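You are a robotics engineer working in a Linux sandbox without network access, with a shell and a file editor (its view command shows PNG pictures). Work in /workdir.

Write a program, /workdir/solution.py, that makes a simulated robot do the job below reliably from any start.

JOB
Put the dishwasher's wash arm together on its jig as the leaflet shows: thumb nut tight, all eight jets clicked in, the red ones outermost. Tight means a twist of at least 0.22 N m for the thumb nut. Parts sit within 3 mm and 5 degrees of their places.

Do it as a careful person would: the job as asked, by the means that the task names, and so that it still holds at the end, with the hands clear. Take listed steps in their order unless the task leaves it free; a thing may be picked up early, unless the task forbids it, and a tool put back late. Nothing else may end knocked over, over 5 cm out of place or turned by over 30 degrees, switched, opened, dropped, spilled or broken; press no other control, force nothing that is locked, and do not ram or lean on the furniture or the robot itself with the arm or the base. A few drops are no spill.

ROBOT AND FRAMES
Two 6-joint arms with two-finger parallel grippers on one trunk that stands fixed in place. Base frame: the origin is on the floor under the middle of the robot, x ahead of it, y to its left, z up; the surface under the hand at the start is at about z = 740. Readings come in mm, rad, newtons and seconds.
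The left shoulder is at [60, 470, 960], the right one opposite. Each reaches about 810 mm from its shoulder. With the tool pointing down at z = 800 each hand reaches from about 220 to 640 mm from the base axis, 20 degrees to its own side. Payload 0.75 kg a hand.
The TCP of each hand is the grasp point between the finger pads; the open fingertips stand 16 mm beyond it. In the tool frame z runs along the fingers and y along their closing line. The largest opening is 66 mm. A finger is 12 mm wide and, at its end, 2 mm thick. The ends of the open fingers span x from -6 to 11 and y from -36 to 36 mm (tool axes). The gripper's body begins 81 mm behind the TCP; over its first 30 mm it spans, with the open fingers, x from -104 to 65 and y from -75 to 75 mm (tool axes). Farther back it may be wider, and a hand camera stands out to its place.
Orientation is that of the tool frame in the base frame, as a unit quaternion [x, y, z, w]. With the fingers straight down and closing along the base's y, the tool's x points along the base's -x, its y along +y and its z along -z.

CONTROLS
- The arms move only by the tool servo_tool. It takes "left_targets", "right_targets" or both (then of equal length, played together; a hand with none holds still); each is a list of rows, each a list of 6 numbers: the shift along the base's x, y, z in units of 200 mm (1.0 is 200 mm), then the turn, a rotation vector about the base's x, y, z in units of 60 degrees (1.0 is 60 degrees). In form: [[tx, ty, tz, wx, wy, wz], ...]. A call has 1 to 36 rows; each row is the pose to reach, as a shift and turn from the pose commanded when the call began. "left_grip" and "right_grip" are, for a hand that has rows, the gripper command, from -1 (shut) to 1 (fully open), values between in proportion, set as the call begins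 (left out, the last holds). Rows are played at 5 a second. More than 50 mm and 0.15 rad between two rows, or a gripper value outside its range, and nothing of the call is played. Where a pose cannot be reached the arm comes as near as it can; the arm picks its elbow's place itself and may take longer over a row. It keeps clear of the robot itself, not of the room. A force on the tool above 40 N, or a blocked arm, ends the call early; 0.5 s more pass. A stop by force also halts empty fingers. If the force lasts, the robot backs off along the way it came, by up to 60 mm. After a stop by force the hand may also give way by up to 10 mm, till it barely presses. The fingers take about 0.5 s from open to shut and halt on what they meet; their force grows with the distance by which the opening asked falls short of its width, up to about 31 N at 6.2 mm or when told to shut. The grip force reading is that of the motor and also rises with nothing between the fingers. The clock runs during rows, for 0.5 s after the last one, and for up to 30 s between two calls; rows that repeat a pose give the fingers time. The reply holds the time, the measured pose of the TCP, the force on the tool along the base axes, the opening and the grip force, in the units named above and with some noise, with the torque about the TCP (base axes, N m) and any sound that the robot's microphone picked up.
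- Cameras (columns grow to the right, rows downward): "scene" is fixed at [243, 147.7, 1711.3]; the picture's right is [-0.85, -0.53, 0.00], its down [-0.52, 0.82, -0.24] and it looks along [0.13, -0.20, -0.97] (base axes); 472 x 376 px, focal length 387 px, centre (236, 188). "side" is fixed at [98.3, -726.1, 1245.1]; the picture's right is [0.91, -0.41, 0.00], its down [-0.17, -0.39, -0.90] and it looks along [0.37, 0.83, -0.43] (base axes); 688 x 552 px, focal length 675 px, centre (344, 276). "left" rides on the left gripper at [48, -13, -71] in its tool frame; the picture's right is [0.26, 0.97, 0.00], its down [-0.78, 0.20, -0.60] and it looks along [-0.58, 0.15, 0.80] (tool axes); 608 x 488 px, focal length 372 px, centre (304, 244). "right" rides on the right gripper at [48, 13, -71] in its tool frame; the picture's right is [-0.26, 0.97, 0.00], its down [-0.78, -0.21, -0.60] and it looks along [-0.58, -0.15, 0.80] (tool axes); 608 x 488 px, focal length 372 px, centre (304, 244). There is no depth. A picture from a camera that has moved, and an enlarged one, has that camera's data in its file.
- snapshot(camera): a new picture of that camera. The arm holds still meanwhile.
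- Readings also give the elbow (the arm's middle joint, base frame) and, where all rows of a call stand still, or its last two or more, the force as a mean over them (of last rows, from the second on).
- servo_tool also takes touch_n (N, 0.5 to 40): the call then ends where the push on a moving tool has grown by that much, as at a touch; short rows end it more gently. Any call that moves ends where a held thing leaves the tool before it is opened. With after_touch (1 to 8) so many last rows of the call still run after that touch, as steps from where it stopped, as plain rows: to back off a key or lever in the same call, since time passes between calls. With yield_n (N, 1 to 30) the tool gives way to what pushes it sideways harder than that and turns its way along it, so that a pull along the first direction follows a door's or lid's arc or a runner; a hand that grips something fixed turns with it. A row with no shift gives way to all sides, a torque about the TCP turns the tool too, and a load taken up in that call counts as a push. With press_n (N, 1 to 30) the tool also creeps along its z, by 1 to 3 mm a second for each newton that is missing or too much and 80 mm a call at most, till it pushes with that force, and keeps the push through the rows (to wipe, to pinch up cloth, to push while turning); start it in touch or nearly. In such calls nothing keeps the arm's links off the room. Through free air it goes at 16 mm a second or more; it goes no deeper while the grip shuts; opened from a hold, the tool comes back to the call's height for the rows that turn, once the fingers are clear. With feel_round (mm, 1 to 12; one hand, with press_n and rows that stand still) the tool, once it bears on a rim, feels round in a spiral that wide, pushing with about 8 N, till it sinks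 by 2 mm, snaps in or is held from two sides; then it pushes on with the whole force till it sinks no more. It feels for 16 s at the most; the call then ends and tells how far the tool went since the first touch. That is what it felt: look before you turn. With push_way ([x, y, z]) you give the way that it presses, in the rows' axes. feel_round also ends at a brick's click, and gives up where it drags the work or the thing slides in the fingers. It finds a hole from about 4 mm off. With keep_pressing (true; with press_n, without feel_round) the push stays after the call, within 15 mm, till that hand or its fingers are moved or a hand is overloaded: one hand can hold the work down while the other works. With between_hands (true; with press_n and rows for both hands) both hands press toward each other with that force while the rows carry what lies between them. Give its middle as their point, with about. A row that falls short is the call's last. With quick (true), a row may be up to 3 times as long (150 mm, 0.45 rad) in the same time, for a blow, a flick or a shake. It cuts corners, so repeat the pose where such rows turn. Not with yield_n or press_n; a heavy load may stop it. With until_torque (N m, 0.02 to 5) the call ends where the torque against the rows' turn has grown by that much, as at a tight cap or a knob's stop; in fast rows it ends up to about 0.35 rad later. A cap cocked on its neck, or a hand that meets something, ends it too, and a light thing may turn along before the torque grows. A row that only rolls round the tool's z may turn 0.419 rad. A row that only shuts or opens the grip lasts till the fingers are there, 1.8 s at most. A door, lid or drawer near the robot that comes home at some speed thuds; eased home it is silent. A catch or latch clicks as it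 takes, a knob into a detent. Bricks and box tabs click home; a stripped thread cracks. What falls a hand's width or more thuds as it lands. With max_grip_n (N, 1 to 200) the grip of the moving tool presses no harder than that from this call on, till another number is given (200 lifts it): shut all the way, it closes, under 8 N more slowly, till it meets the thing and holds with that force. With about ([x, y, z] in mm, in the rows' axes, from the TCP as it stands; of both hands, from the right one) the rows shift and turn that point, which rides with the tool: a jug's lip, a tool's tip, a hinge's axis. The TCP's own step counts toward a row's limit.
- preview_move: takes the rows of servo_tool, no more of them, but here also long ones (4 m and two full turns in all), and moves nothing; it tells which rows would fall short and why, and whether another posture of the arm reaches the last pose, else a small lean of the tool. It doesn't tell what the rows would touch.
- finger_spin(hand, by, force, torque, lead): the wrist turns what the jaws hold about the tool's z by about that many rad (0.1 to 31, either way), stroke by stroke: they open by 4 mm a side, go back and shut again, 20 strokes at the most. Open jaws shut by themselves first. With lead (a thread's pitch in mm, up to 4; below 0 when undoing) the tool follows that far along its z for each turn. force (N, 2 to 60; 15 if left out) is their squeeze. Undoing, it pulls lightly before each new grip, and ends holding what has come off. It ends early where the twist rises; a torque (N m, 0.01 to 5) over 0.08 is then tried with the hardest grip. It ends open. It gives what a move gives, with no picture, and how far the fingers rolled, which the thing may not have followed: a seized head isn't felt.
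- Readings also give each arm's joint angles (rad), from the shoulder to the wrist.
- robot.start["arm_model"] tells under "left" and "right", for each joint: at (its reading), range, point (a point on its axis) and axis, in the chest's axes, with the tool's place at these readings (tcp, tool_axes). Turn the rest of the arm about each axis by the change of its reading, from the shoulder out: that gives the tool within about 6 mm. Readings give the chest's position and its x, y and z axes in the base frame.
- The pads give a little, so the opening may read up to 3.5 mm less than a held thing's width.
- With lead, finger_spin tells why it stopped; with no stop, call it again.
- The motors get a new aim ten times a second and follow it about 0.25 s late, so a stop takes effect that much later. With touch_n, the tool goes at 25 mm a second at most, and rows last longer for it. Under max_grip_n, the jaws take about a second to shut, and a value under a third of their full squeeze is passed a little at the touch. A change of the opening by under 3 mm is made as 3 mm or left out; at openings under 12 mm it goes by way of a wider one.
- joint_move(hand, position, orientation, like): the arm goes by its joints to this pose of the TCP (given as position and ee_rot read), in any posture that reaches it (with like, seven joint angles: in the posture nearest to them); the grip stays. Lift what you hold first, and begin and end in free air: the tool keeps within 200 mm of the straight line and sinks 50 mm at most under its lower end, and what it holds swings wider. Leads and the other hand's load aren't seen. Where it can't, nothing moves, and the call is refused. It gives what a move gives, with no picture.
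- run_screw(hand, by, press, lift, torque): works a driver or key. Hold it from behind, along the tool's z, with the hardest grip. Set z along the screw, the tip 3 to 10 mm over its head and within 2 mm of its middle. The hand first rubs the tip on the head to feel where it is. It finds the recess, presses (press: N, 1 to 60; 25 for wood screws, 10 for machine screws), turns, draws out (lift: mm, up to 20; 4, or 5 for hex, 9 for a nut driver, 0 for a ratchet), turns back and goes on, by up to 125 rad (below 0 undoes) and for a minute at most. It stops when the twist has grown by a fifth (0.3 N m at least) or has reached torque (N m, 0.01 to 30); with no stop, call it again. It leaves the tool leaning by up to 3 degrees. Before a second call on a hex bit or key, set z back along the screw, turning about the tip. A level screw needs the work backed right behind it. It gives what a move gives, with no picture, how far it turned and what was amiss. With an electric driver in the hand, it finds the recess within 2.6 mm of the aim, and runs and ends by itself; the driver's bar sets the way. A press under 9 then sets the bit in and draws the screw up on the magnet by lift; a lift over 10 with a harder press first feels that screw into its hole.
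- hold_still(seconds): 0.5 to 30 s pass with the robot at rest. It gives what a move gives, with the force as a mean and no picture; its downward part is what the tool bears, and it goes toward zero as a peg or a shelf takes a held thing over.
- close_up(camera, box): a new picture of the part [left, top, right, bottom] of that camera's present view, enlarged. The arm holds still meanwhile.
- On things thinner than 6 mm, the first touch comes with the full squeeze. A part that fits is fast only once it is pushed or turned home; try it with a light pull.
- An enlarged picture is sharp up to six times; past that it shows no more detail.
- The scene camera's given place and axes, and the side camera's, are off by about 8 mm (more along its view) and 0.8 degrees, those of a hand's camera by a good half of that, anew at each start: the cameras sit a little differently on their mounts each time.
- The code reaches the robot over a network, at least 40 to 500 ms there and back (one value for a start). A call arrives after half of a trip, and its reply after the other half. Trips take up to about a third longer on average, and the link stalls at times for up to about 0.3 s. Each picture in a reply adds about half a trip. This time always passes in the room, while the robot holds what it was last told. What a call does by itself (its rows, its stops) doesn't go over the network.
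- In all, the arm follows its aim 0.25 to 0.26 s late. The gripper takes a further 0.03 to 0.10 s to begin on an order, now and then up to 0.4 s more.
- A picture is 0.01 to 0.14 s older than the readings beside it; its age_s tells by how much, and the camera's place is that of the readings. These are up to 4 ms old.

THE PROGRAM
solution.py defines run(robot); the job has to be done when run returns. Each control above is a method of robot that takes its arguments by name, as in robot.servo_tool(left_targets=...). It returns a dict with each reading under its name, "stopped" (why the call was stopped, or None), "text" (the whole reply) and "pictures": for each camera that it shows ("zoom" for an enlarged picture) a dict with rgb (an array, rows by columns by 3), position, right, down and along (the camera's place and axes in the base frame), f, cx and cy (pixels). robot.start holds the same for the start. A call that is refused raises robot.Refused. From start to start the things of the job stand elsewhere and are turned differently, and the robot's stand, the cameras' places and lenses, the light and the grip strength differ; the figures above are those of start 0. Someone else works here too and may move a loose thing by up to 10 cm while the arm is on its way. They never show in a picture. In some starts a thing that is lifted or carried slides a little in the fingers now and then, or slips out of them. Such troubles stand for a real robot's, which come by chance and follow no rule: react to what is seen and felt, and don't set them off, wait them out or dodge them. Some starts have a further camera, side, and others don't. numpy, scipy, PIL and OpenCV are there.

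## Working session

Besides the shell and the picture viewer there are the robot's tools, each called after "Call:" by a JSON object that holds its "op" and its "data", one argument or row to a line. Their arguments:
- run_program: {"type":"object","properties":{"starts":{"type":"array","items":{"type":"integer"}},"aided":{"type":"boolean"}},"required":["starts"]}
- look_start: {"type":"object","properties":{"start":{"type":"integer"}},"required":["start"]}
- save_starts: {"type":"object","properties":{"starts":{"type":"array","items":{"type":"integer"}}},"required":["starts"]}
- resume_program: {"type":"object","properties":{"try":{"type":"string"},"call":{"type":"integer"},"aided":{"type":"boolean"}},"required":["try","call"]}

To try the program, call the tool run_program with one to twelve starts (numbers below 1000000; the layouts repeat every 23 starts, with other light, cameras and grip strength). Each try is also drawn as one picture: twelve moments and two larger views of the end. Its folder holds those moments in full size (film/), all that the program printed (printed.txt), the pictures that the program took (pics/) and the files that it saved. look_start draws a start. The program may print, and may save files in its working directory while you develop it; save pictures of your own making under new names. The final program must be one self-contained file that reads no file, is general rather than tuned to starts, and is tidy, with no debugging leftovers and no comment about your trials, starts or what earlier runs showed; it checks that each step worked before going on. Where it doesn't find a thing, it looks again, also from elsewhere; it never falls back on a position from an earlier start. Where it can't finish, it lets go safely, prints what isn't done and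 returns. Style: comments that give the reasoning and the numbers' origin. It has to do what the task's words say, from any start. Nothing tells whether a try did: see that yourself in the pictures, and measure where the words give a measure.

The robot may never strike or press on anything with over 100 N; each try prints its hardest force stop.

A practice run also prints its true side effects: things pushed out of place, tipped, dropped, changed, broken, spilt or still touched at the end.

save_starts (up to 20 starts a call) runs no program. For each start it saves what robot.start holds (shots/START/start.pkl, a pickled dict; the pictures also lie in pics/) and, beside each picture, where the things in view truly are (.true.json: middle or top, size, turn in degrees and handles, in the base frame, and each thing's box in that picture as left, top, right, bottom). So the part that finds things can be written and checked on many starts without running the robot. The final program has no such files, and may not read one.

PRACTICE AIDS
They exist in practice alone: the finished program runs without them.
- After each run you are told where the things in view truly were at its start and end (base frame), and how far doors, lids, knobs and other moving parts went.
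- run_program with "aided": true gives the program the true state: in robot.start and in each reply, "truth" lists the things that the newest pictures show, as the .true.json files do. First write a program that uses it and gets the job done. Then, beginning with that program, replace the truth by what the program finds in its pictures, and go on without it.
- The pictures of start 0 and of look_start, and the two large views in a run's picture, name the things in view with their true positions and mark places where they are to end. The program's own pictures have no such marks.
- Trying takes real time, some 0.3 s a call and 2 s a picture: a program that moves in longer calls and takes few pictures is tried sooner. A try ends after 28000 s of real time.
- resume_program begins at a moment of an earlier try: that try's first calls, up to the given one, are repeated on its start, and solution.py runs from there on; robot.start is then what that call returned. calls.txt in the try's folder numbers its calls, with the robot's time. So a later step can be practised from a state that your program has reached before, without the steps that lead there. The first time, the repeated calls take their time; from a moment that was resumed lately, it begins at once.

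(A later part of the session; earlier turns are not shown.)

```bash
cd /workdir; cat dev/L; grep -n 'wash arm over' runs/042_start76/log.txt; sed -n '/wash arm over/,$p' runs/042_start76/log.txt | cut -c1-200 | head -120
```

```text
#!/bin/bash
# show a log tersely: dev/L run [from [to]]
f=$(ls -d /workdir/runs/$1* | tail -1)/log.txt
grep -v 'joints allow' $f | sed 's/  */ /g; s/\[ /[/g; s/ \]/]/g' | sed -n "${2:-1},${3:-\$}p" | cut -c1-200
169: 348  CHECKPOINT wash arm over call 244 clock 388.30
 348  CHECKPOINT wash arm over call 244 clock 388.30
 349 #038 look left unsure 0.005 score 0.85 [ 0.14 -0.11  0.53 -0.01 -0.03  0.03]
 349 #039 held wash arm [0.81] [-0.07  0.18  0.07 -0.35 -0.14 -0.08]
 349  line up [ -1.95   0.5  -15.81  -0.16  -0.05   0.34]
 352 #040 look left unsure 0.005 score 0.77 [ 0.01  0.1   0.32  0.    0.02 -0.  ]
 352  mended blue jet [464.84 243.12 749.5 ] 0.33 0.89 [-3.98 -1.89 -0.16] 2.06
 352 #041 held wash arm [0.81] [-0.03  0.13 -0.01 -0.29 -0.08 -0.06]
 352  line up [  0.3   -0.58 -13.81   0.26   0.22   0.14]
 353  lower 0 off [ 0.21  0.13 44.33] tilt 0.4 F [ 0.8 -1.4 -0.5] M [ 0.08  0.12 -0.05] lead [ -3.  11.  15.  -9. -23.   5.]
 354  lower 0 off [ 0.54 -0.63 40.86] tilt 0.4 F [ 1.9 -0.5 -0.4] M [ 0.08  0.11 -0.01] lead [ -4.  12.  14.  -5. -19.   7.]
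 355  lower 0 off [-1.63  0.97 32.85] tilt 0.5 F [-4.1  2.  -2.2] M [-0.04 -0.07  0.04] lead [ -3.   7.  11.  -9. -21.  11.]
 356  lower 0 off [-1.22  0.65 31.28] tilt 0.4 F [-1.1  1.9 -2.2] M [ 0.06  0.11 -0.01] lead [ -2.   7.  13. -11. -26.  19.]
 356  lower 0 off [ 0.21 -0.01 31.13] tilt 0.1 F [-0.6  0.2 -0.4] M [ 0.11  0.1  -0.06] lead [  1.  10.  15. -14. -27.  20.]
 357  lower 0 off [ 1.14 -0.4  30.48] tilt 0.4 F [ 1.2 -0.2 -0.6] M [ 0.07  0.12 -0.04] lead [  1.  11.  16. -17. -24.  20.]
 358  lower 0 off [-0.15  0.6  27.35] tilt 0.3 F [ 1.7 -0.7  0.4] M [ 0.05  0.09 -0.06] lead [  1.  15.   6. -17. -16.  18.]
 359  lower 0 off [ 0.45  0.32 27.05] tilt 0.4 F [ 1.4 -0.1 -2. ] M [ 0.07  0.08 -0.04] lead [  2.  18.   6. -20. -16.  19.]
 360  lower 0 off [-1.3  -0.11 22.1 ] tilt 0.1 F [-3.5  1.7 -1.4] M [ 0.03 -0.07  0.02] lead [  2.  13.   5. -17. -17.  18.]
 361  press off [-0.98 -0.21 22.06] tilt 0.2 F [-5.5  3.9  0.3] M [ 0.05 -0.01  0.  ] lead [  2.  17.   7. -15. -24.  18.]
 362  press off [ 0.4  -0.97 20.13] tilt 0.5 F [-3.2  2.1  4.2] M [ 0.13  0.14 -0.06] lead [  1.  21.  12. -11. -28.  13.]
 363  press off [ 0.55 -0.92 17.95] tilt 0.6 F [ 2.4 -2.3  7.8] M [-0.01  0.04 -0.06] lead [ -0.  33.  12.   1. -11.   6.]
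 365  press off [ 0.44 -0.84 17.57] tilt 0.6 F [ 2.3 -3.2 12. ] M [-0.18 -0.13  0.06] lead [ 1. 49.  9.  3.  1. 14.]
 366  press off [ 0.26 -0.83 17.2 ] tilt 0.6 F [ 4.9 -3.7 13.1] M [-0.2  -0.17  0.03] lead [ 0. 56. 11.  8.  4.  4.]
 368  press off [-0.87 -0.08 14.9 ] tilt 0.1 F [ 0.  -1.3 13.9] M [-0.24 -0.2   0.07] lead [ 2. 59.  9.  4.  3. 13.]
 369  press off [-0.87 -0.08 14.81] tilt 0.1 F [-0.4 -1.1 15.7] M [-0.16 -0.13 -0.04] lead [ 1. 63. 12.  7. -0.  4.]
 371  eased off [-0.88 -0.15 14.8 ] tilt 0.2 F [-2.6  1.5  6.2] M [-0.13 -0.27  0.04] lead [-1. 35.  5. -6. -9.  9.]
 376 #042 in place wash arm 0.55 None None
 376  TROUBLE put the wash arm on the wash arm isn't in its place 
 389 #043 in place wash arm 0.55 None None
 395 #044 look left unsure 0.006 score 0.56 [ 0.26  0.11 -0.25 -0.03 -0.1   0.07]
 395 #045 in place wash arm 0.55 None None
 396  searched []
 396  CHECKPOINT stock call 284 clock 436.30
 396  plan wash arm [680. 104. 741.] l[7.2: 3.2 l50 g14 > 2.0 l50 g14]
 400 #046 look left unsure 0.008 score 0.41 [-0.24  0.12 -0.1  -0.03  0.01  0.  ]
 400  locate wash arm 0.42 498 []
 400  TROUBLE put the wash arm on the wash arm isn't where it was 
 409 #047 in place wash arm 0.55 None None
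 415 #048 look left unsure 0.004 score 0.56 [ 0.05 -0.06  0.07 -0.02 -0.06  0.03]
 415 #049 in place wash arm 0.55 None None
 417  searched []
 417  CHECKPOINT stock call 302 clock 462.00
 417  plan wash arm [679. 105. 741.] l[7.2: 3.2 l50 g14 > 2.0 l50 g14]
 421 #050 look left unsure 0.008 score 0.40 [-0.31  0.14  0.19 -0.04 -0.02  0.  ]
 421  locate wash arm 0.42 489 []
 421  TROUBLE put the wash arm on the wash arm isn't where it was 
 430 #051 in place wash arm 0.55 None None
 435 #052 look left unsure 0.003 score 0.57 [-0.1  -0.11 -0.02 -0.02 -0.01 -0.02]
 436 #053 in place wash arm 0.55 None None
 437  searched []
 437  CHECKPOINT stock call 320 clock 487.90
 437  plan wash arm [680. 104. 741.] l[7.2: 3.2 l50 g14 > 2.0 l50 g14]
 440 #054 look left unsure 0.008 score 0.42 [-0.24  0.12 -0.07 -0.01  0.01  0.  ]
 440  locate wash arm 0.43 510 []
 440  TROUBLE put the wash arm on the wash arm isn't where it was 
 450 #055 in place wash arm 0.55 None None
 455 #056 look left unsure 0.003 score 0.56 [-0.08  0.09 -0.1   0.   -0.01  0.  ]
 455 #057 in place wash arm 0.55 None None
 457  searched []
 457  CHECKPOINT stock call 338 clock 513.10
 457  plan wash arm [680. 105. 741.] l[7.2: 3.2 l50 g14 > 2.0 l50 g14]
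 461 #058 look left unsure 0.008 score 0.41 [-0.22  0.11 -0.07 -0.03  0.01  0.  ]
 461  locate wash arm 0.43 507 []
 461  TROUBLE put the wash arm on the wash arm isn't where it was 
 470 #059 in place wash arm 0.55 None None
 475 #060 look left unsure 0.003 score 0.55 [-0.    0.09 -0.08  0.   -0.02  0.  ]
 476 #061 in place wash arm 0.55 None None
 477  searched []
 477  CHECKPOINT stock call 356 clock 538.60
 477  plan wash arm [680. 104. 741.] l[7.2: 3.2 l50 g14 > 2.0 l50 g14]
 480 #062 look left unsure 0.008 score 0.00 [-0.04  0.04 -0.13  0.01  0.01  0.  ]
 480  locate wash arm 0.09 469 []
 480  TROUBLE put the wash arm on the wash arm isn't where it was 
 489 #063 in place wash arm 0.55 None None
 494 #064 look left unsure 0.003 score 0.54 [-0.12 -0.07 -0.05 -0.03  0.01 -0.01]
 495 #065 in place wash arm 0.55 None None
 496  searched []
 496  CHECKPOINT stock call 374 clock 564.00
 496  plan wash arm [680. 104. 741.] l[7.3: 3.3 l50 g14 > 2.0 l50 g14]
 500 #066 look left unsure 0.008 score 0.41 [-0.23  0.12 -0.05 -0.02  0.01  0.  ]
 500  locate wash arm 0.43 504 []
 500  TROUBLE put the wash arm on the wash arm isn't where it was 
 509 #067 in place wash arm 0.55 None None
 515 #068 look left unsure 0.002 score 0.55 [ 0.09 -0.05  0.05 -0.02 -0.03  0.01]
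 515 #069 in place wash arm 0.55 None None
 516  searched []
 516  CHECKPOINT stock call 392 clock 589.60
 517  plan wash arm [680. 105. 741.] l[7.2: 3.2 l50 g14 > 2.0 l50 g14]
 520 #070 look left unsure 0.008 score 0.39 [-0.29  0.14 -0.1  -0.01 -0.01  0.  ]
 520  locate wash arm 0.41 481 []
 520  TROUBLE put the wash arm on the wash arm isn't where it was 
```

```bash
cd /workdir; cat dev/mm.py; python dev/mm.py 2 1 runs/042_start76/o/041.jpg runs/042_start76/o/042.jpg runs/042_start76/o/044.jpg runs/042_start76/o/046.jpg
```

```text
import sys,cv2,numpy as np
def mont(files,out,n=3,scale=1.0):
    ims=[]
    for f in files:
        im=cv2.imread(f) if isinstance(f,str) else f.copy()
        if scale!=1: im=cv2.resize(im,None,fx=scale,fy=scale,interpolation=cv2.INTER_AREA)
        if isinstance(f,str): cv2.putText(im,f.split('/')[-1][:-4],(4,14),0,0.5,(0,255,255),1)
        ims.append(im)
    h=max(i.shape[0] for i in ims); w=max(i.shape[1] for i in ims)
    o=np.zeros((h*((len(ims)+n-1)//n),w*min(n,len(ims)),3),np.uint8)
    for k,i in enumerate(ims): o[k//n*h:k//n*h+i.shape[0],k%n*w:k%n*w+i.shape[1]]=i
    cv2.imwrite(out,o)
if __name__=='__main__':
    mont(sys.argv[3:],'/workdir/dev/m.png',int(sys.argv[1]),float(sys.argv[2]))
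```

View /workdir/dev/m.png

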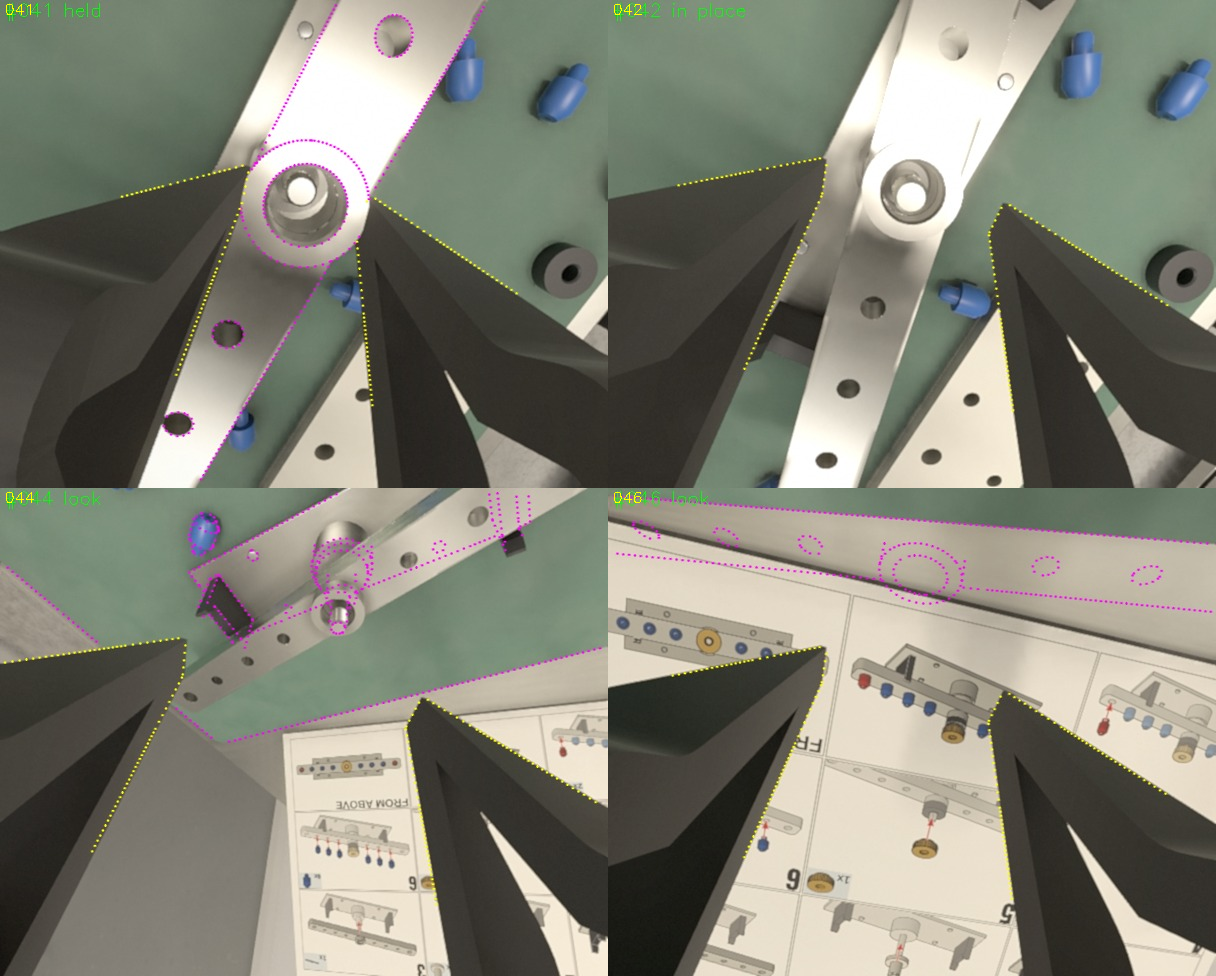

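```bash
cd /workdir; cat src/p4_arm.py
```

```text
# ---------------------------------------------------------------- the arms

class Trouble(Exception):
    """A step didn't work out; whoever catches it looks again and tries anew."""


class Rethink(Trouble):
    """A closer look has spoilt a plan; the map is still good."""


def about(axis, angle):
    """Rotation matrices about x, y or z (0, 1, 2), for one angle or many."""
    angle = np.asarray(angle, float)
    R = np.zeros(angle.shape + (3, 3))
    i, j = (axis + 1) % 3, (axis + 2) % 3
    R[..., axis, axis] = 1
    R[..., i, i] = R[..., j, j] = np.cos(angle)
    R[..., j, i], R[..., i, j] = np.sin(angle), -np.sin(angle)
    return R


JOINTS = [0, 1, 3, 4, 5, 6]            # of the seven readings; the third joint doesn't move


class Kinematics:
    """Waist, shoulder, elbow and a wrist of three joints that meet in a point.

    The angles are: the arm's bearing, the upper arm's lean, the elbow's bend (0: straight),
    forearm roll, wrist pitch and tool roll. Sizes and ranges come from the robot's arm model."""

    def __init__(self, start, hand):
        model = start["arm_model"][hand]
        shoulder, elbow, wrist = (np.array(model["point"][i]) for i in (1, 3, 5))
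        self.shoulder = shoulder + start["chest position"]
        self.upper, self.fore = np.linalg.norm(elbow - shoulder), np.linalg.norm(wrist - elbow)
        self.tool = np.linalg.norm(model["tcp"] - wrist)
        crank = angle_between(elbow - shoulder, UP) * np.sign(model["at"][1] + 0.2) - model["at"][1]
        self.zero = np.array([0, crank, -crank, 0, 0, 0])
        mirror = np.sign(model["axis"][0][2])
        self.signs = np.array([mirror, 1, 1, mirror, 1, mirror])
        self.low, self.high = np.array(model["range"])[JOINTS].T + self.zero
        # A nearly straight elbow or wrist counts as an end, too: there the joints race for a small move,
        # and their friction reads as a large force.
        self.low[[2, 3, 4]], self.high[3] = (0.38, -2.2, 0.15), 2.2

    def from_readings(self, angles, position):
        """The angles as read (to 0.5 mrad), made finer by the position, which is read to 0.1 mm."""
        q = np.array(angles)[JOINTS] * self.signs + self.zero
        J = self.jacobian(q)[:3]
        return q + J.T @ np.linalg.solve(J @ J.T + 100 ** 2 * np.eye(3), position - self.forward(q)[0][:3, 3])

    def forward(self, q):
        """The tool's pose, and a point on each joint's axis with that axis."""
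        waist = about(2, q[0])
        fore = waist @ about(1, q[1] + q[2] - np.pi / 2)
        rolled = fore @ about(0, q[3])
        hand = rolled @ about(1, q[4]) @ about(0, q[5])
        elbow = self.shoulder + self.upper * (waist @ about(1, q[1]))[:, 2]
        wrist = elbow + self.fore * fore[:, 0]
        T = pose(wrist + self.tool * hand[:, 0], hand[:, ::-1] * [-1, 1, 1])
        return (T, np.array([self.shoulder, self.shoulder, elbow, wrist, wrist, wrist]),
                np.array([UP, waist[:, 1], waist[:, 1], fore[:, 0], rolled[:, 1], hand[:, 0]]))

    def jacobian(self, q):
        T, points, axes = self.forward(q)
        return np.vstack([np.cross(axes, T[:3, 3] - points).T, axes.T])

    def joints(self, T):
        """The angles for one tool pose or many, with the elbow up and the wrist pitched down."""
        R = T[..., :3, :3]
        v = T[..., :3, 3] - self.tool * R[..., 2] - self.shoulder
        far = np.linalg.norm(v, axis=-1)
        bend = np.arccos(np.clip((far ** 2 - self.upper ** 2 - self.fore ** 2) / (2 * self.upper * self.fore), -1, 1))
        lean = np.arccos(v[..., 2] / far) - np.arctan2(self.fore * np.sin(bend), self.upper + self.fore * np.cos(bend))
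        bearing = np.arctan2(v[..., 1], v[..., 0])
        fore = about(2, bearing) @ about(1, lean + bend - np.pi / 2)
        W = np.swapaxes(fore, -1, -2) @ (R[..., ::-1] * [1, 1, -1])
        return np.stack([bearing, lean, bend, np.arctan2(W[..., 1, 0], -W[..., 2, 0]),
                         np.arccos(np.clip(W[..., 0, 0], -1, 1)), np.arctan2(W[..., 0, 1], W[..., 0, 2])], axis=-1)

    def slack(self, q):
        """The least angle left to a joint's end."""
        return np.minimum(q - self.low, self.high - q).min(-1)

    def deck_room(self, q):
        """How far the hand is from the deck that the arms stand on. Previews of moves put the zone that
        the robot keeps out of at 122 mm before and 135 mm below the shoulders; 4 mm are added."""
        finger = FINGER_SKIN + 20 * Y_AXIS
        points = apply(self.forward(q)[0], np.vstack([BODY_SKIN, finger, finger * [1, -1, 1]]))
        return ((points - self.shoulder)[:, [0, 2]] - [126, -131]).max(1).min()


class Calibration:
    """Learns from pictures how the true tool pose differs from the one that the motors report.

    A Kalman filter over: an offset of each joint, of the tool, of the arm's foot, sag in
    proportion to reach, and a small rest that holds only near the posture where it was seen."""

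    SPREAD = np.r_[[0.02, 0.02, 0.02, 0.04, 0.04, 0.04], [2, 2, 2, 0.01, 0.01], [15, 15, 10, 0.012, 0.012],
                   [0.004, 0.004, 0.004], [0.4, 0.4, 0.4, 0.0015, 0.0015, 0.0015]]

    def __init__(self, kinematics):
        self.kinematics = kinematics
        self.x, self.P, self.last = np.zeros(len(self.SPREAD)), np.diag(self.SPREAD ** 2), None

    def kept(self, q):
        return 0.0 if self.last is None else np.exp(-np.linalg.norm(q - self.last) / 0.7)

    def effects(self, q):
        T, points, axes = self.kinematics.forward(q)
        p, R, J = T[:3, 3], T[:3, :3], self.kinematics.jacobian(q)
        foot = np.block([[np.eye(3), np.cross(np.eye(3)[:2], p - points[0]).T], [np.zeros((3, 3)), np.eye(3)[:, :2]]])
        lever = (np.cross(p - points, -UP) * axes).sum(1) / [1, 500, 300, 200, 200, 1]
        return np.hstack([J, np.kron(np.eye(2), R)[:, :5], foot, (J * lever)[:, [1, 2, 4]], np.eye(6)])

    def state_at(self, q):
        fade = np.r_[np.ones(len(self.x) - 6), np.full(6, self.kept(q))]
        return self.x * fade, self.P * np.outer(fade, fade) + np.diag((1 - fade ** 2) * self.SPREAD ** 2)

    def error(self, q):
        return self.effects(q) @ self.state_at(q)[0]

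    def rough_joints(self, tools):
        """The readings at which the tool truly has these poses (many at once), good to about 2 mm."""
        joints, tool, foot, sag = np.split(self.x, [6, 11, 16, 19])[:4]
        foot = shifted(turned_about(pose(), self.kinematics.shoulder, np.r_[foot[3:], 0]), foot[:3])
        q = self.kinematics.joints(inverse(foot) @ tools @ inverse(pose(tool[:3], turn(np.r_[tool[3:], 0]))))
        return q - joints - [0, sag[0], sag[1], 0, sag[2] / 2, 0]

    def doubt(self, q):
        """Covariance of the true tool pose."""
        A = self.effects(q)
        return A @ self.state_at(q)[1] @ A.T

    def loosen(self, share):
        """Takes back some of the trust in what was learnt."""
        self.P = self.P + np.diag((share * self.SPREAD) ** 2)

    def learn(self, q, change, covariance):
        """Takes in a fit that began at the expected pose, with doubt(q) as its prior."""
        A, (x, P) = self.effects(q), self.state_at(q)
        S = A @ P @ A.T
        gain = P @ A.T @ np.linalg.inv(S)
        self.x, self.P, self.last = x + gain @ change, P - gain @ (S - covariance) @ gain.T, q


def nominal_mount(hand):
    """The hand camera in the tool frame, as the robot's description gives it."""
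    s = 1 if hand == "right" else -1
    axes = [[-0.256 * s, 0.967, 0], [-0.776, -0.205 * s, -0.597], [-0.577, -0.153 * s, 0.802]]
    return pose([48, 12.7 * s, -71], Rotation.from_matrix(np.transpose(axes)).as_matrix())


# A joint stays put till its command leads it by about this much (rad; from slow moves to and fro).
PLAY = np.array([2.5, 16, 6, 2, 2, 3]) / 1000
LEAD = np.array([12, 40, 25, 15, 25, 15]) / 1000       # in free air it never leads by more
STIFFNESS = np.array([250, 275, 390, 61, 135, 40]) * 1000.0      # N mm a rad, from pushes on the jig
TOUCH = 4.5                            # N; in free air the joints' friction reads as up to 2.5
STILL = np.array([0.4, 1.5, 0.8, 2, 2, 4]) / 1000      # less than this is no move of a joint


def eased(rows):
    """Shares of a way, one a row, that start and end gently and go 1 / rows of it at the fastest."""
    n = int(np.pi / 2 * rows) + 1
    return 0.5 - 0.5 * np.cos(np.pi * np.arange(1, n + 1) / n)


class Arm:
    """One arm. All poses that go in and out are true ones, in the frame of the table's map."""

    def __init__(self, robot, hand):
        self.robot, self.hand, self.reply = robot, hand, robot.start
        self.kinematics = Kinematics(robot.start, hand)
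        self.calibration = Calibration(self.kinematics)
        self.mount, self.mount_support = nominal_mount(hand), 0.0
        self.lead = np.zeros(6)            # how far the command is ahead of the joints
        self.side = np.zeros(6)            # the way that each joint moved last
        self.held, self.hold, self.in_hand = None, None, None
        self.parked = self.calibrated = self.snapped = False

    # --- readings

    def reading(self, name):
        return self.reply[f"{self.hand}_{name}"]

    @property
    def gap(self):
        return self.reading("finger_gap")

    @property
    def q(self):
        return self.kinematics.from_readings(self.reading("joint angles"), self.reading("position"))

    @property
    def T(self):
        return self.pose_at(self.q)

    def pose_at(self, q):
        return nudged(self.kinematics.forward(q)[0], self.calibration.error(q))

    def joints_for(self, T):
        q = self.kinematics.joints(T)
        for _ in range(3):
            error = self.calibration.error(q)
            q = self.kinematics.joints(pose(T[:3, 3] - error[:3], turn(-error[3:]) @ T[:3, :3]))
        return q

    def holds(self):
        """Whether the fingers are still on the thing; the pads give by up to 3.5 mm."""
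        return self.held is not None and self.gap > self.hold.width - 5

    def masks(self):
        """What hides the bench from the hand's camera."""
        fingers = Thing("fingers", self.T, finger_shape(self.gap))
        return [fingers] + ([self.held.moved(self.T @ self.in_hand)] if self.held else [])

    # --- moving

    def send(self, commands, **options):
        """Plays joint commands as rows, from the command that stands; returns why it stopped, if so."""
        base = self.q + self.lead
        options = {f"{self.hand}_grip" if k == "grip" else k: v for k, v in options.items()}
        for i in range(0, len(commands), 20):
            start = self.kinematics.forward(base)[0]
            rows = [(step_between(start, self.kinematics.forward(c)[0]) / np.repeat([200, np.pi / 3], 3)).tolist()
                    for c in commands[i:i + 20]]
            self.reply = self.robot.servo_tool(**{f"{self.hand}_targets": rows}, **options)
            self.snapped |= any(line.startswith("heard") and "snap" in line for line in self.reply["text"].splitlines())
            if self.reply["stopped"]:
                self.lead = np.zeros(6)
                return self.reply["stopped"]
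            base = commands[i:i + 20][-1]
        self.lead = np.clip(base - self.q, -0.2, 0.2)
        return None

    def filled(self, commands):
        """The commands with others put in between, to keep each row within the robot's 50 mm and 0.15 rad."""
        out, waiting = [self.q + self.lead], commands[::-1]
        while waiting:
            step = step_between(self.kinematics.forward(out[-1])[0], self.kinematics.forward(waiting[-1])[0])
            n = int(max(np.linalg.norm(step[:3]) / 47, np.linalg.norm(step[3:]) / 0.14, np.abs(waiting[-1] - out[-1]).max() / 0.3))
            if n:
                waiting.append(out[-1] + (waiting[-1] - out[-1]) / (n + 1))
            else:
                out.append(waiting.pop())
        return out[1:]

    def play(self, path, wait=1, share=1.0, **options):
        """Moves through joint angles, one a row; returns why it stopped, if so.

        A joint that turns back is led through this share of its play."""
        if len(path) > 1:
            # The command isn't reported, and pressing moves it; this keeps the reckoning from drifting.
            self.lead = np.clip(self.lead, -LEAD, LEAD)
        before, side, commands = self.q, self.side, []
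        for q in path:
            side = np.where(np.abs(q - before) > STILL, np.sign(q - before), side)
            commands.append(q + self.lead + share * PLAY * (side - self.side))
            before = q
        stop = self.send(self.filled(commands + commands[-1:] * wait), **options)
        self.side = side
        return stop

    def follow(self, path, wait=1, share=1.0):
        stop = self.play(path, wait, share)
        if stop:
            raise Trouble(f"the {self.hand} arm was {stop}")

    def nearest_joints(self, T):
        return np.clip(self.joints_for(T), self.kinematics.low + 0.01, self.kinematics.high - 0.01)

    def line(self, start, T, mm=12.0, rad=0.07):
        """Joint angles along the straight way from start to T."""
        step = step_between(start, T)
        shares = eased(max(np.linalg.norm(step[:3]) / mm, np.linalg.norm(step[3:]) / rad))
        return [self.nearest_joints(nudged(start, step * share)) for share in shares]

    def sweep(self, start, q):
        """Joint angles along the straight way in joint space, at up to 40 mm or 0.13 rad a row."""
        rates = [self.kinematics.jacobian(start + share * (q - start)) @ (q - start) for share in (0.2, 0.5, 0.8)]
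        rows = max(max(np.linalg.norm(r[:3]) / 55, np.linalg.norm(r[3:]) / 0.17) for r in rates)
        return [start + share * (q - start) for share in eased(rows)]

    def move(self, T, mm=12.0):
        """Goes straight to T through free air; it ends some millimetres off."""
        self.follow(self.line(self.T, T, mm))

    def step(self, change):
        """A small step (see nudged). The joints' own jolts loosen them, so half the play is enough."""
        q, lead, side = self.q, self.lead, self.side
        weight = np.repeat([1, 40], 3)         # a degree of lean counts as 0.7 mm
        J = self.kinematics.jacobian(q) * weight[:, None]
        wanted, downward = np.linalg.solve(J, weight * change), np.linalg.solve(J, np.r_[-UP, 0, 0, 0])
        # On the way down the wrist makes a small correction rather than that the shoulder or elbow turn back.
        free = (PLAY < 0.005) | (wanted * downward > 0) | (np.abs(wanted) > 0.012) | (change[2] > 0)
        wanted[free], wanted[~free] = np.linalg.lstsq(J[:, free], weight * change, rcond=None)[0], 0
        self.follow([q + wanted], wait=0, share=0.5)
        stuck = (np.abs(self.q - q) < 2 * STILL) & (PLAY > 0.01)
        self.side = np.where(stuck, np.clip(side + (self.lead - lead) / PLAY, -1, 1), self.side)

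    def steer(self, T, drop):
        """One step toward T, down by drop at most. Each new aim is about 0.4 mm off at random, so
        the step takes out only 0.6 of the error; that holds the tool within about 0.6 mm of its line."""
        change = 0.6 * step_between(self.T, T)
        change[2] = max(1.25 * change[2], -drop)
        self.step(change)

    def reach(self, T, within=0.9, room=4.0, early=2.5):
        """Comes down to T, the last 22 mm less than room off its line; a touch up to early mm over T ends it.

        Fingers that land on something higher up are lifted off it and come down anew; if they keep landing
        only a little higher, it is the map's height that is off."""
        touch, bumps = np.clip(self.reading("wrist_force")[2] + 4, TOUCH + 2, 10), 0
        for _ in range(24):
            miss = step_between(self.T, T)
            aside, height, felt = np.hypot(*miss[:2]), -miss[2], self.reading("wrist_force")[2] > touch
            if aside < 1.5 * within and abs(height) < within or felt and height < early + 2 * bumps and aside < 3:
                break
            log('   r', miss[:3], np.array(self.reading('wrist_force')), (self.lead * 1000).round(), self.side)
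            if felt:
                bumps += 1
                self.move(shifted(self.T, 10 * UP), 5)
                if bumps > 2:
                    raise Rethink(f"the {self.hand} hand lands on something")
            else:
                lined_up = aside < min(1.5 + height / 4, max(0.8 * room, 0.9) + max(height - 22, 0) / 3)
                self.steer(T, 5.0 if lined_up else 1.0)
        log('reach', _, step_between(self.T, T) * [1, 1, 1, 57, 57, 57])
        if np.linalg.norm((self.T - T)[:3, 3]) > 3 + max(within, early + 2 * bumps):
            raise Trouble(f"the {self.hand} hand doesn't get to its place")

    def press(self, T, point, force, seated=-np.inf):
        """Goes down the vertical through T against up to that force at the point (tool frame), till a snap
        or till it bears on something less than seated mm over T. Then eases off; returns the hardest push.

        A command straight below would push sideways about as hard, so each joint gets its share of the load."""
        def loaded(load):
            return self.kinematics.jacobian(self.q).T @ np.r_[load, np.cross(self.T[:3, :3] @ point, load)] / STIFFNESS

        hardest = 0.0
        for count in range(40):
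            felt, miss = np.array(self.reading("wrist_force")), step_between(self.T, T)
            hardest, change = max(hardest, felt[2]), 0.4 * miss * [1, 1, 0, 1, 1, 1]
            if self.snapped or felt[2] > (TOUCH + 0.5 if -miss[2] < seated else force - 1.5) or miss[2] > 7:
                break
            if felt[2] < TOUCH - 1:
                self.step(change - np.r_[0, 0, np.clip(-miss[2] / 2, 2, 3 + 3 * count), 0, 0, 0])
            else:
                change[3:] += 0.008 * (-1) ** count * UP       # a slight twist to and fro frees a wedge
                steering = np.linalg.solve(self.kinematics.jacobian(self.q), change)
                more = min(force - felt[2], 6 if felt[2] < 20 else 4)
                if self.send(self.filled([self.q + self.lead + steering + loaded(np.r_[0.3 * felt[:2], -more])])):
                    return force
            log('press', state(self, T, True))
        self.send(self.filled([self.q + self.lead + loaded(0.75 * felt)]))
        log('eased', state(self, T, True))
        return hardest

    def grip(self, gap, force=200, wait=4):
        """Asks for an opening (mm; 0 shuts with the given force) while the arm stays as it is."""
        self.send([self.q + self.lead] * wait, grip=float(np.clip(gap / 33 - 1, -1, 1)), max_grip_n=force)

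    def view(self):
        return View(self.robot.snapshot(camera=self.hand)["pictures"][self.hand], self.T @ self.mount)

    def find_mount(self):
        """Finds where the camera sits on the hand, from the fingers' outlines at several openings."""
        # The camera is said to be off by some 5 mm, more along its view: these shifts span three times that.
        shifts = np.array(list(itertools.product(range(-16, 17), range(-16, 17), range(-24, 25, 3))), float)
        given, sights, scores, results = nominal_mount(self.hand), {}, 0.0, []
        for gap in (8, 22, 36, 50):
            self.grip(gap)
            view, fingers = self.view(), Thing("fingers", pose(), finger_shape(self.gap))
            view.T, sights[view] = given, [fingers]
            scores = scores + shift_scores(view, fingers, shifts)
        for _ in range(4):
            shift = shifts[scores.argmax()]
            scores[np.linalg.norm((shifts - shift) * [1, 1, 0.5], axis=1) < 3.1] = -np.inf
            for view in sights:
                view.T = given @ pose(shift)
            support = fit(sights, {tuple(sights): np.diag([4, 4, 4, 0.008, 0.008, 0.008])}, WIDE[2:] + FINE)[0]
            results.append((np.mean([share for share, _ in support.values()]), view.T))
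        log('mount', self.hand, [round(r[0], 2) for r in results], step_between(given, max(results, key=lambda r: r[0])[1]) * [1, 1, 1, 57, 57, 57])
        self.mount_support, self.mount = max(results + [(self.mount_support, self.mount)], key=lambda r: r[0])
```

```bash
cd /workdir; cat src/p7_plan.py; cat dev/e31.py
```

```text
# ---------------------------------------------------------------- choosing how to hold and where to go

GOOD, BEARABLE = 4.5, 16.0             # costs of plans: one to take as it is, the worst to take at all


class Hold:
    """A way to hold a thing: the tool's z and y and the point between the fingers, in the thing's frame.

    The fingers' inner faces converge, so they grip with their ends; these reach depth past the point.
    width is the least that they close to on it, span what they have to pass on the way down."""

    def __init__(self, point, depth, z, y, width, cost, final=True, span=None):
        R = axes_along(z, y)
        self.in_hand = inverse(pose(point - R @ [FINGER_X, 0, 16 - depth], R))
        self.width, self.span, self.cost = width, span or width, cost
        self.final = final                 # the thing can be fitted in this hold

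    def become(self, in_hand):
        """This hold, as it has turned out."""
        hold = copy.copy(self)
        hold.in_hand = in_hand
        return hold


def slanted(lean):
    return np.array([np.sin(lean * DEG), 0, -np.cos(lean * DEG)])


def round_holds(height, width, turns=(0,)):
    """Holds on an upright cylinder, from above or leaning."""
    return [Hold(height * UP, 3 - lean / 30, R @ slanted(lean), s * R @ Y_AXIS, width, (lean / 35) ** 2)
            for lean in range(0, 56, 5) for s in (-1, 1) for R in [turn(a * DEG * UP) for a in turns]]


# A lying jet taken at 45 degrees from its tip's side stands upright once the hand leans 45 degrees the other
# way. The other holds only serve to lay it out for that: round the head, or end to end. Close to the bench
# the hand can lean by 52 degrees one way and 38 the other, which is just enough to lay down one that stands.
JET_HOLDS = ([Hold(2 * UP, 2.5, slanted(45), -Y_AXIS, 2 * JET_RADIUS, 0.0)]
             + [Hold(0 * UP, 3, slanted(90 + lean), s * Y_AXIS, 2 * JET_RADIUS, abs(lean) / 90, False)
                for lean in (-52, -45, -38, -30, -15, 0, 15, 30, 38, 45, 52) for s in (-1, 1)]
             + [Hold(-2.5 * UP, 3, X_AXIS, s * UP, JET_TIP - JET_END, 2.0, False) for s in (-1, 1)])
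HOLDS = {"bush": round_holds(19, 18), "thrust ring": round_holds(7.5, 32), "thumb nut": round_holds(13.5, 34),
         "wash arm": round_holds(25, 31.6, range(0, 180, 15)), "blue jet": JET_HOLDS, "red jet": JET_HOLDS}


def odd_holds(bench, arms, jet):
    """The best of many random pinches, askew or on the stem, for a jet in a corner or at the end of the reach.

    Leaning by 53 degrees, the hand's camera just clears the bench."""
    random, skin, rated = np.random.default_rng(len(bench.failures)), jet.shape.skin(2), []
    for _ in range(40000):
        yaw, tilt, lean = random.uniform(-1, 1, 3) * [180, 20, 53] * DEG
        R = about(2, yaw) @ about(0, tilt) @ about(1, lean) @ np.diag([-1, 1, -1])
        point = random.choice([0, 0, 3, -3, JET_END + 3.5]) * UP
        tool = pose(apply(jet.T, point) - R @ [FINGER_X, 0, 13], R)
        slack, arm = max(((a.kinematics.slack(a.calibration.rough_joints(tool)), a) for a in arms), key=lambda s: s[0])
        if slack < 0.03:
            continue
        _, y, z = axes = R.T @ jet.T[:3, :3]
        across = np.array([p[1] for p in (skin - point) @ axes.T if abs(p[0]) < 7 and p[2] < 3])
        # Askew between the fingers it may turn or slip out; even then it has come out of its corner.
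        hold = Hold(point + y * (across.max() + across.min()) / 2, 3, z, y, 9, 2.2 + 4 * abs(y[2]) * np.hypot(*y[:2]),
                    False, np.ptp(across))
        room = bench.clearance(jet.T @ inverse(hold.in_hand), hold.span + 7, [jet], reach=jet.p[0] + 25, standin=jet)
        rated.append((hold.cost + 0.3 / (slack + 0.05) + 6 * R[2, 1] ** 2 + 3 / max(room, 1e-3) ** 1.5, hold))
        if len(rated) > 2500:
            break
    return [hold for _, hold in sorted(rated, key=lambda r: r[0])[:12]]


def alike(kind):
    """The turns about its own z that leave a thing as it is."""
    return np.array([pose(R=about(2, a * DEG)) for a in range(0, 360, 180 if kind == "wash arm" else 15)])


class Stand:
    """Where a thing is taken or set down: its pose T, the tool's pose, the opening to come or go with
    and the room that the hand has there."""

    def __init__(self, cost=np.inf, T=None, tool=None, gap=None, room=0.0):
        self.cost, self.T, self.tool, self.gap, self.room = cost, T, tool, gap, room


def back_off(tool):
    """The pose from which the hand's camera has a close view of what the fingers are about to meet."""
    return shifted(tool, 22 * UP - 20 * tool[:3, 2])


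def lookout(arm, tool, point):
    """A pose farther back, from which the camera looks down on the point and sees its surroundings."""
    z = tool[:3, 2]
    # With the camera on the lower side of a leaning hand the view is nearly level: straighten up for it.
    pitch = unit(np.cross(z, -UP)) * max(0, -0.7 * tool[2, 0])
    for share in (1, 0.7, 0.4, 0):
        T = turned_about(shifted(tool, 22 * UP - 55 * z), point, share * pitch)
        q = arm.joints_for(T)
        if arm.kinematics.slack(q) > 0.03 and arm.kinematics.deck_room(q) > 0:
            return T
    return shifted(back_off(tool), 20 * UP)


def best_stand(bench, arm, hold, thing, places, limit, near=None, charges=0.0):
    """The best way for this arm to have the thing at one of these poses in this hold, if it costs under limit.

    near is a tool pose from which it shouldn't turn far; charges are further costs, one for each place."""
    turns = alike(thing.kind)
    poses = (np.array(places)[:, None] @ turns).reshape(-1, 4, 4)
    tools = poses @ inverse(hold.in_hand)
    q = arm.calibration.rough_joints(tools)
    slack = arm.kinematics.slack(q)
    # Near a joint's end there is no room for corrections; a rolled forearm yields to the side;
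    # a level closing line grips most evenly.
    costs = (0.3 / (np.abs(slack) + 0.05) + 0.1 * q[:, 3] ** 2 + 6 * tools[:, 2, 1] ** 2
             + np.repeat(np.broadcast_to(charges, len(places)), len(turns)))
    costs[(slack < 0.03) | ((tools[:, 2, :3] @ BODY_CORNERS.T).min(1) + tools[:, 2, 3] < TABLE + 6)] = np.inf
    if near is not None:
        costs += 3 * (3 - np.einsum("nij,ij->n", tools[:, :3, :3], near[:3, :3]))
    for failed in bench.failures:              # what went wrong once is better tried another way
        costs += 1.5 * (np.linalg.norm(tools[:, :3] - failed[:3], axis=1) < [0.35, 0.35, 0.35, 12]).all(1)
    best = Stand(limit)
    for i in np.argsort(costs):
        if costs[i] >= best.cost:
            break
        costs[i] += 12 / max(arm.kinematics.deck_room(q[i]), 1e-3) ** 1.2
        for side in (7, 4.5, 2.5) if costs[i] < best.cost else ():
            gap, reach = hold.span + 2 * side, poses[i, 0, 3] + 25
            room = bench.clearance(tools[i], gap, [thing], reach=reach, standin=thing.moved(poses[i]))
            cost = costs[i] + 3 / max(room, 1e-3) ** 1.5
            if cost < best.cost and all(bench.clearance(way, gap, [thing], reach=reach) > min(room, 1)
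                                        for way in (shifted(tools[i], 12 * UP), back_off(tools[i]))):
                best = Stand(cost, poses[i], tools[i], gap, room)
            if room > side - 1.5 or room < -6:
                break
    return best if best.T is not None else Stand()


class Plan:
    def __init__(self, arm, thing, hold, pick, place):
        self.arm, self.thing, self.hold, self.pick, self.place = arm, thing, hold, pick, place
        self.cost = hold.cost + pick.cost + place.cost


def best_plan(bench, arms, things, holds, places, limit, charges=0.0):
    """The cheapest way to bring one of the things to one of the poses, or None; with no poses, to take one."""
    best = None
    for hold, arm in itertools.product(sorted(holds, key=lambda h: h.cost), arms):
        room = (best.cost if best else limit) - hold.cost
        if room < np.min(charges) + 0.2:
            break
        pick, thing = min(((best_stand(bench, arm, hold, t, [t.T], room - np.min(charges)), t) for t in things),
                          key=lambda option: option[0].cost)
        if pick.T is not None:
            place = best_stand(bench, arm, hold, thing, places, room - pick.cost, charges=charges) if places else Stand(0)
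            if pick.cost + place.cost < room:
                best = Plan(arm, thing, hold, pick, place)
    return best


def fitting_plan(bench, arms, things, goals, limit):
    return best_plan(bench, arms, things, [h for h in HOLDS[things[0].kind] if h.final], goals, limit)


def exposure(bench, thing, points):
    """A cost for carrying the thing to these points. What slips out rolls some 100 mm, more from higher up,
    so the way should be short and end well inside the bench's open edges (the near and the right one)."""
    inside = (points[..., :2] - bench.area[:, 0] - 25).min(-1)
    return np.linalg.norm((points - thing.p)[..., :2], axis=-1) / 180 + np.maximum(130 - inside, 0) / 70


def free_spots(bench, thing, also=()):
    """Points on the mat with room round them, the roomiest, handiest and safest first."""
    mat = bench.one("mat")
    points = apply(mat.T, [[x, y, 0] for x in range(-220, 221, 20) for y in range(-150, 151, 20)])
    room = np.min([t.distance(points + z * UP) for t in [*bench.things, *also] for z in (3, 45)
                   if t is not thing and t is not mat], axis=0)
    shoulder = np.hypot(points[:, 0] - 60, np.abs(points[:, 1]) - 470)
    # From 330 to 560 mm off a shoulder the hand can point straight down as well as lean.
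    worth = (np.minimum(room, 55) - 0.3 * np.maximum(np.abs(shoulder - 445) - 115, 0)
             - 0.3 * np.maximum(320 - points[:, 0], 0) - 15 * exposure(bench, thing, points))
    spots = []
    for i in np.argsort(-worth):
        if room[i] > 28 and all(np.linalg.norm(points[i] - s) > 35 for s in spots):
            spots.append(points[i])
    return spots[:12]


def resting_poses(thing, spot):
    """Ways for the thing to rest at this spot."""
    if thing.kind not in JETS:
        return [pose(spot)]
    return [lying(thing.kind, spot + JET_RADIUS * UP, yaw * DEG).T for yaw in range(0, 360, 30)]


def effort(bench, arms, thing):
    """What it costs just to take the thing, in any hold."""
    plan = best_plan(bench, arms, [thing], HOLDS[thing.kind], [], BEARABLE)
    return plan.cost if plan else BEARABLE


def restaging_plan(bench, arms, thing, goals, later):
    """A plan to lay the thing where it can be taken well for a goal, once the bench is as in later.

    Its cost counts the onward plan's, too. At a higher charge any roomy spot will do as a first stage."""
    places, charges, now = [], [], thing.moved(thing.T)
    for spot in free_spots(bench, thing, later.things):
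        for thing.T in resting_poses(thing, spot):
            onward = fitting_plan(later, arms, [thing], goals, GOOD)
            if onward or np.linalg.norm(now.p - spot) > 60:
                places.append(thing.T)
                charges.append((onward.cost if onward else GOOD + 2) + exposure(bench, now, spot))
        thing.T = now.T
    if not places:
        return None
    best = best_plan(bench, arms, [thing], HOLDS[thing.kind], places, 2 * BEARABLE, charges)
    if thing.kind in JETS and (not best or best.hold.cost + best.pick.cost > GOOD + 0.5):
        holds = odd_holds(bench, arms, thing)
        best = best_plan(bench, arms, [thing], holds, places, best.cost if best else 3 * BEARABLE, charges) or best
    return best


def pushing_plan(bench, arms, bar, goals):
    """A plan to push the wash arm along by one end, to where its boss can be taken. Its pick and place
    are where the fingers begin and end."""
    best, now, others = None, bar.T, [t for t in bench.things if t is not bar and t.kind != "mat"]
    tips = Thing("fingertips", pose(), Shape().box((0, 0.1), (0, 0.1), (0, 0.1)))
    for way in (-1, 1):
        for length in (45, 70, 100):
            bar.T = now @ pose(way * length * X_AXIS)
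            if min(t.distance(apply(bar.T, bar.shape.skin(8))).min() for t in others) < 4:
                break
            onward, back = fitting_plan(bench, arms, [bar], goals, BEARABLE), (now - bar.T)[:3, 3]
            tips.T = bar.T @ pose(way * (bar.shape.low[0] - 14) * X_AXIS)
            plan = onward and best_plan(bench, arms, [tips], round_holds(9, 0), [], BEARABLE)
            if plan and all(bench.clearance(shifted(plan.pick.tool, share * back), 0, [bar], reach=bar.p[0] + 25) > 2
                            for share in np.linspace(0, 1, 8)):
                plan.pick, plan.place = Stand(tool=shifted(plan.pick.tool, back)), plan.pick
                plan.thing, plan.cost = bar, plan.cost / 2 + onward.cost
                best = plan if not best or plan.cost < best.cost else best
    bar.T = now
    return best
def run(robot):
    H,plan=auto_restore(robot); arm=plan.arm; kind='wash arm'; level,rim=STACK[kind]
    stand=H.stand_for_held(plan.arm,[plan.place.T],plan.place.tool)
    stand=H.line_up(arm,stand,SPINDLE_TOP-level+8)
    arm.move(shifted(H.tool_for(arm,stand.T),(rim-level+14)*UP),6)
    stand=H.line_up(arm,stand,rim-level+8)
    arm.snapped=False
    H.lower(arm,stand.T,rim-level,6,2)
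    H.see_held(arm,H.bench.look(arm)[0]); log('before',state(arm,stand.T))
    H.let_go(arm,stand.gap)
    H.confirm(arm,plan.thing,stand.T,H.rises(kind))
    for k in range(3):
        try: H.press_home(plan.thing,stand.T); break
        except Rethink as e: log('RETHINK',e)
    arm.grip(40); H.confirm(arm,plan.thing,stand.T,H.rises(kind))
```

```bash
cd /workdir; dev/L 042_start78 14 50; echo; dev/L 042_start93 14 60 | grep -v ' r \['
```

```text
 102 locate red jet 0.81 73 []
 104 #010 look left unsure 0.005 score 0.80 [0.07 0.09 0.06 0.07 -0.01 0.01]
 104 close 0.81 109
 105 r [0.1 -0.77 -28.1] [-4.1 3.7 1.4] [-2. 0. -13. 2. 4. -9.] [-1. 1. -1. 1. 1. -1.]
 105 r [-0.12 -0.51 -23.8] [-2.2 1.7 1.9] [-3. 1. -12. 1. -0. -3.] [-1. 1. -1. 1. -1. 1.]
 106 r [0.25 -0.7 -17.27] [-4.3 3.8 0.5] [-2. -2. -11. -5. -2. 1.] [-1. 1. -1. -1. -1. 1.]
 106 r [-0.96 0.82 -13.82] [-1.2 2.1 1.1] [-2. -1. -9. -1. 2. -2.] [-1. 1. -1. -1. -1. 1.]
 107 r [-1.34 1.37 -13.83] [1.3 -0.4 0.7] [-2. 1. -10. 3. 12. -5.] [-1. 1. -1. -1. 1. 1.]
 107 r [0.42 0.03 -12.18] [-2.8 2.7 1.4] [-1. 1. -11. -0. 8. -4.] [-1. 1. -1. 1. 1. 1.]
 108 r [1.31 -0.68 -5.84] [-3.7 4.1 1.4] [2. -3. -5. -7. -5. 1.] [1. 1. -1. -1. -1. 1.]
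 108 r [-0.89 1.15 -6.] [1.2 -0.3 -0.2] [2. -2. -7. -2. 6. -0.] [1. 1. -1. -1. -1. 1.]
 109 r [-0.31 0.36 -4.16] [-1.3 0.9 1.3] [3. -2. -10. -1. 12. -1.] [1. 1. -1. -1. 1. 1.]
 109 r [0.58 -0.35 -0.94] [-3.6 3. 1.6] [3. -1. -11. -5. 7. 3.] [1. 1. -1. -1. -1. 1.]
 109 reach 10 [0.84 -0.53 0.7 -0.28 -0.24 -0.04]
 111 gripped 15.50 30.00
 113 #011 held red jet [0.76, 0.69, 0.76] [0.39 0.18 -0.48 -0.1 1.04 0.36]
 115 TEXT servo_tool heard: thud | stopped in row 8 (left hand): the held thing left the tool; the commanded pose is now the measured one
 115 TROUBLE make room the left arm was stopped in row 8 (left hand): the held thing left the tool; the commanded pose is now the measured one 
 120 TEXT servo_tool heard: thud
 135 #012 look right unsure 0.007 score 0.91 [0.19 -0.36 0.13 0.01 0.06 0.03]
 135 searched ['red jet']
 139 #013 look right unsure 0.007 score 0.85 [0.34 -0.03 -0.1 -0. 0.06 0.03]
 139 searched ['red jet']
 144 #014 look right unsure 0.007 score 0.87 [0.23 -0.19 -0.06 0.07 0.03 0.04]
 144 searched ['red jet']
 150 #015 look right unsure 0.008 score 0.90 [0.22 0.14 0.67 0.08 -0.11 -0.04]
 150 searched ['red jet']
 158 #016 look left unsure 0.007 score 0.86 [0.1 -0.44 0.64 0.08 0. -0.02]
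 159 searched ['red jet']
 163 #017 look left unsure 0.008 score 0.83 [-0.35 -0.17 0.3 -0.05 -0.04 -0.08]
 163 searched ['red jet']
 168 #018 look left unsure 0.007 score 0.80 [0.05 0.15 0.29 0.07 -0.07 -0.06]
 168 searched ['red jet']
 174 #019 look left unsure 0.007 score 0.90 [-0.43 -0.25 0.1 0. 0.07 -0.01]
 174 searched ['red jet']
 186 #020 look right unsure 0.009 score 0.87 [0.02 0.51 0.4 -0.08 0.04 -0.01]
 186 searched ['red jet']

 117 locate blue jet 0.87 82 []
 119 #010 look left unsure 0.004 score 0.81 [0.5 -0.44 0.07 -0.08 -0.08 -0.04]
 119 close 0.81 117
 125 reach 7 [-0.04 0.03 0.33 0.09 0.19 -0.08]
 127 gripped 15.50 29.30
 130 #011 held blue jet [0.85] [0.73 0.04 -0.31 0.03 0.29 -0.04]
 146 #012 look left unsure 0.011 score 0.82 [-0.95 0.2 -0.38 -0.06 0.09 0.08]
 146 #013 held blue jet [0.83] [0.2 -0.08 -0.3 -0.02 0.44 -0.15]
 151 reach 5 [-0.26 -0.45 -1.15 0.02 0.02 0.13]
 174 detour blue jet [620. 33. 749.] l[10.3: 2.9 l41 g33 > 4.6 l14 g33]
 188 #014 look left unsure 0.012 score 0.77 [-0.6 0.67 -0.87 0.03 0.03 0.]
 188 locate blue jet 0.80 94 []
 190 #015 look left unsure 0.013 score 0.80 [0.21 -0.29 0.34 0.01 -0. -0.01]
 190 close 0.02 115
 190 TROUBLE make room the blue jet isn't where it was 
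 228 detour blue jet [619. 33. 749.] l[9.6: 2.4 l40 g28 > 4.6 l11 g28]
 240 #016 look left unsure 0.009 score 0.78 [0.02 -0.11 0.03 0.01 0. -0.01]
 240 locate blue jet 0.01 102 []
 240 TROUBLE make room a blue jet isn't where it was 
 255 #017 look left unsure 0.006 score 0.89 [0.38 0.19 0.34 -0.08 0.03 0.11]
 255 searched ['blue jet']
 258 #018 look left unsure 0.007 score 0.89 [0.18 0.01 -0.27 0.04 0.04 -0.04]
 258 searched ['blue jet']
 262 #019 look left unsure 0.007 score 0.85 [0.23 -0.08 0.2 0.02 -0.06 -0.12]
 262 searched ['blue jet']
 268 #020 look left unsure 0.006 score 0.88 [-0.2 -0.68 0.51 0.03 0.06 -0.03]
 268 searched ['blue jet']
 274 #021 look left unsure 0.006 score 0.89 [-0.29 -0.65 0.05 0.11 0.08 0.08]
 274 searched ['blue jet']
 277 #022 look left unsure 0.007 score 0.90 [-0.27 0.11 0.39 0.07 0.11 -0.02]
 277 searched ['blue jet']
 281 #023 look left unsure 0.007 score 0.89 [-0.26 -0.02 0.67 0.01 0.02 -0.02]
 281 searched ['blue jet']
 286 #024 look left unsure 0.006 score 0.89 [-0.15 -0.53 0.34 0.02 0.13 -0.11]
 286 searched ['blue jet']
```

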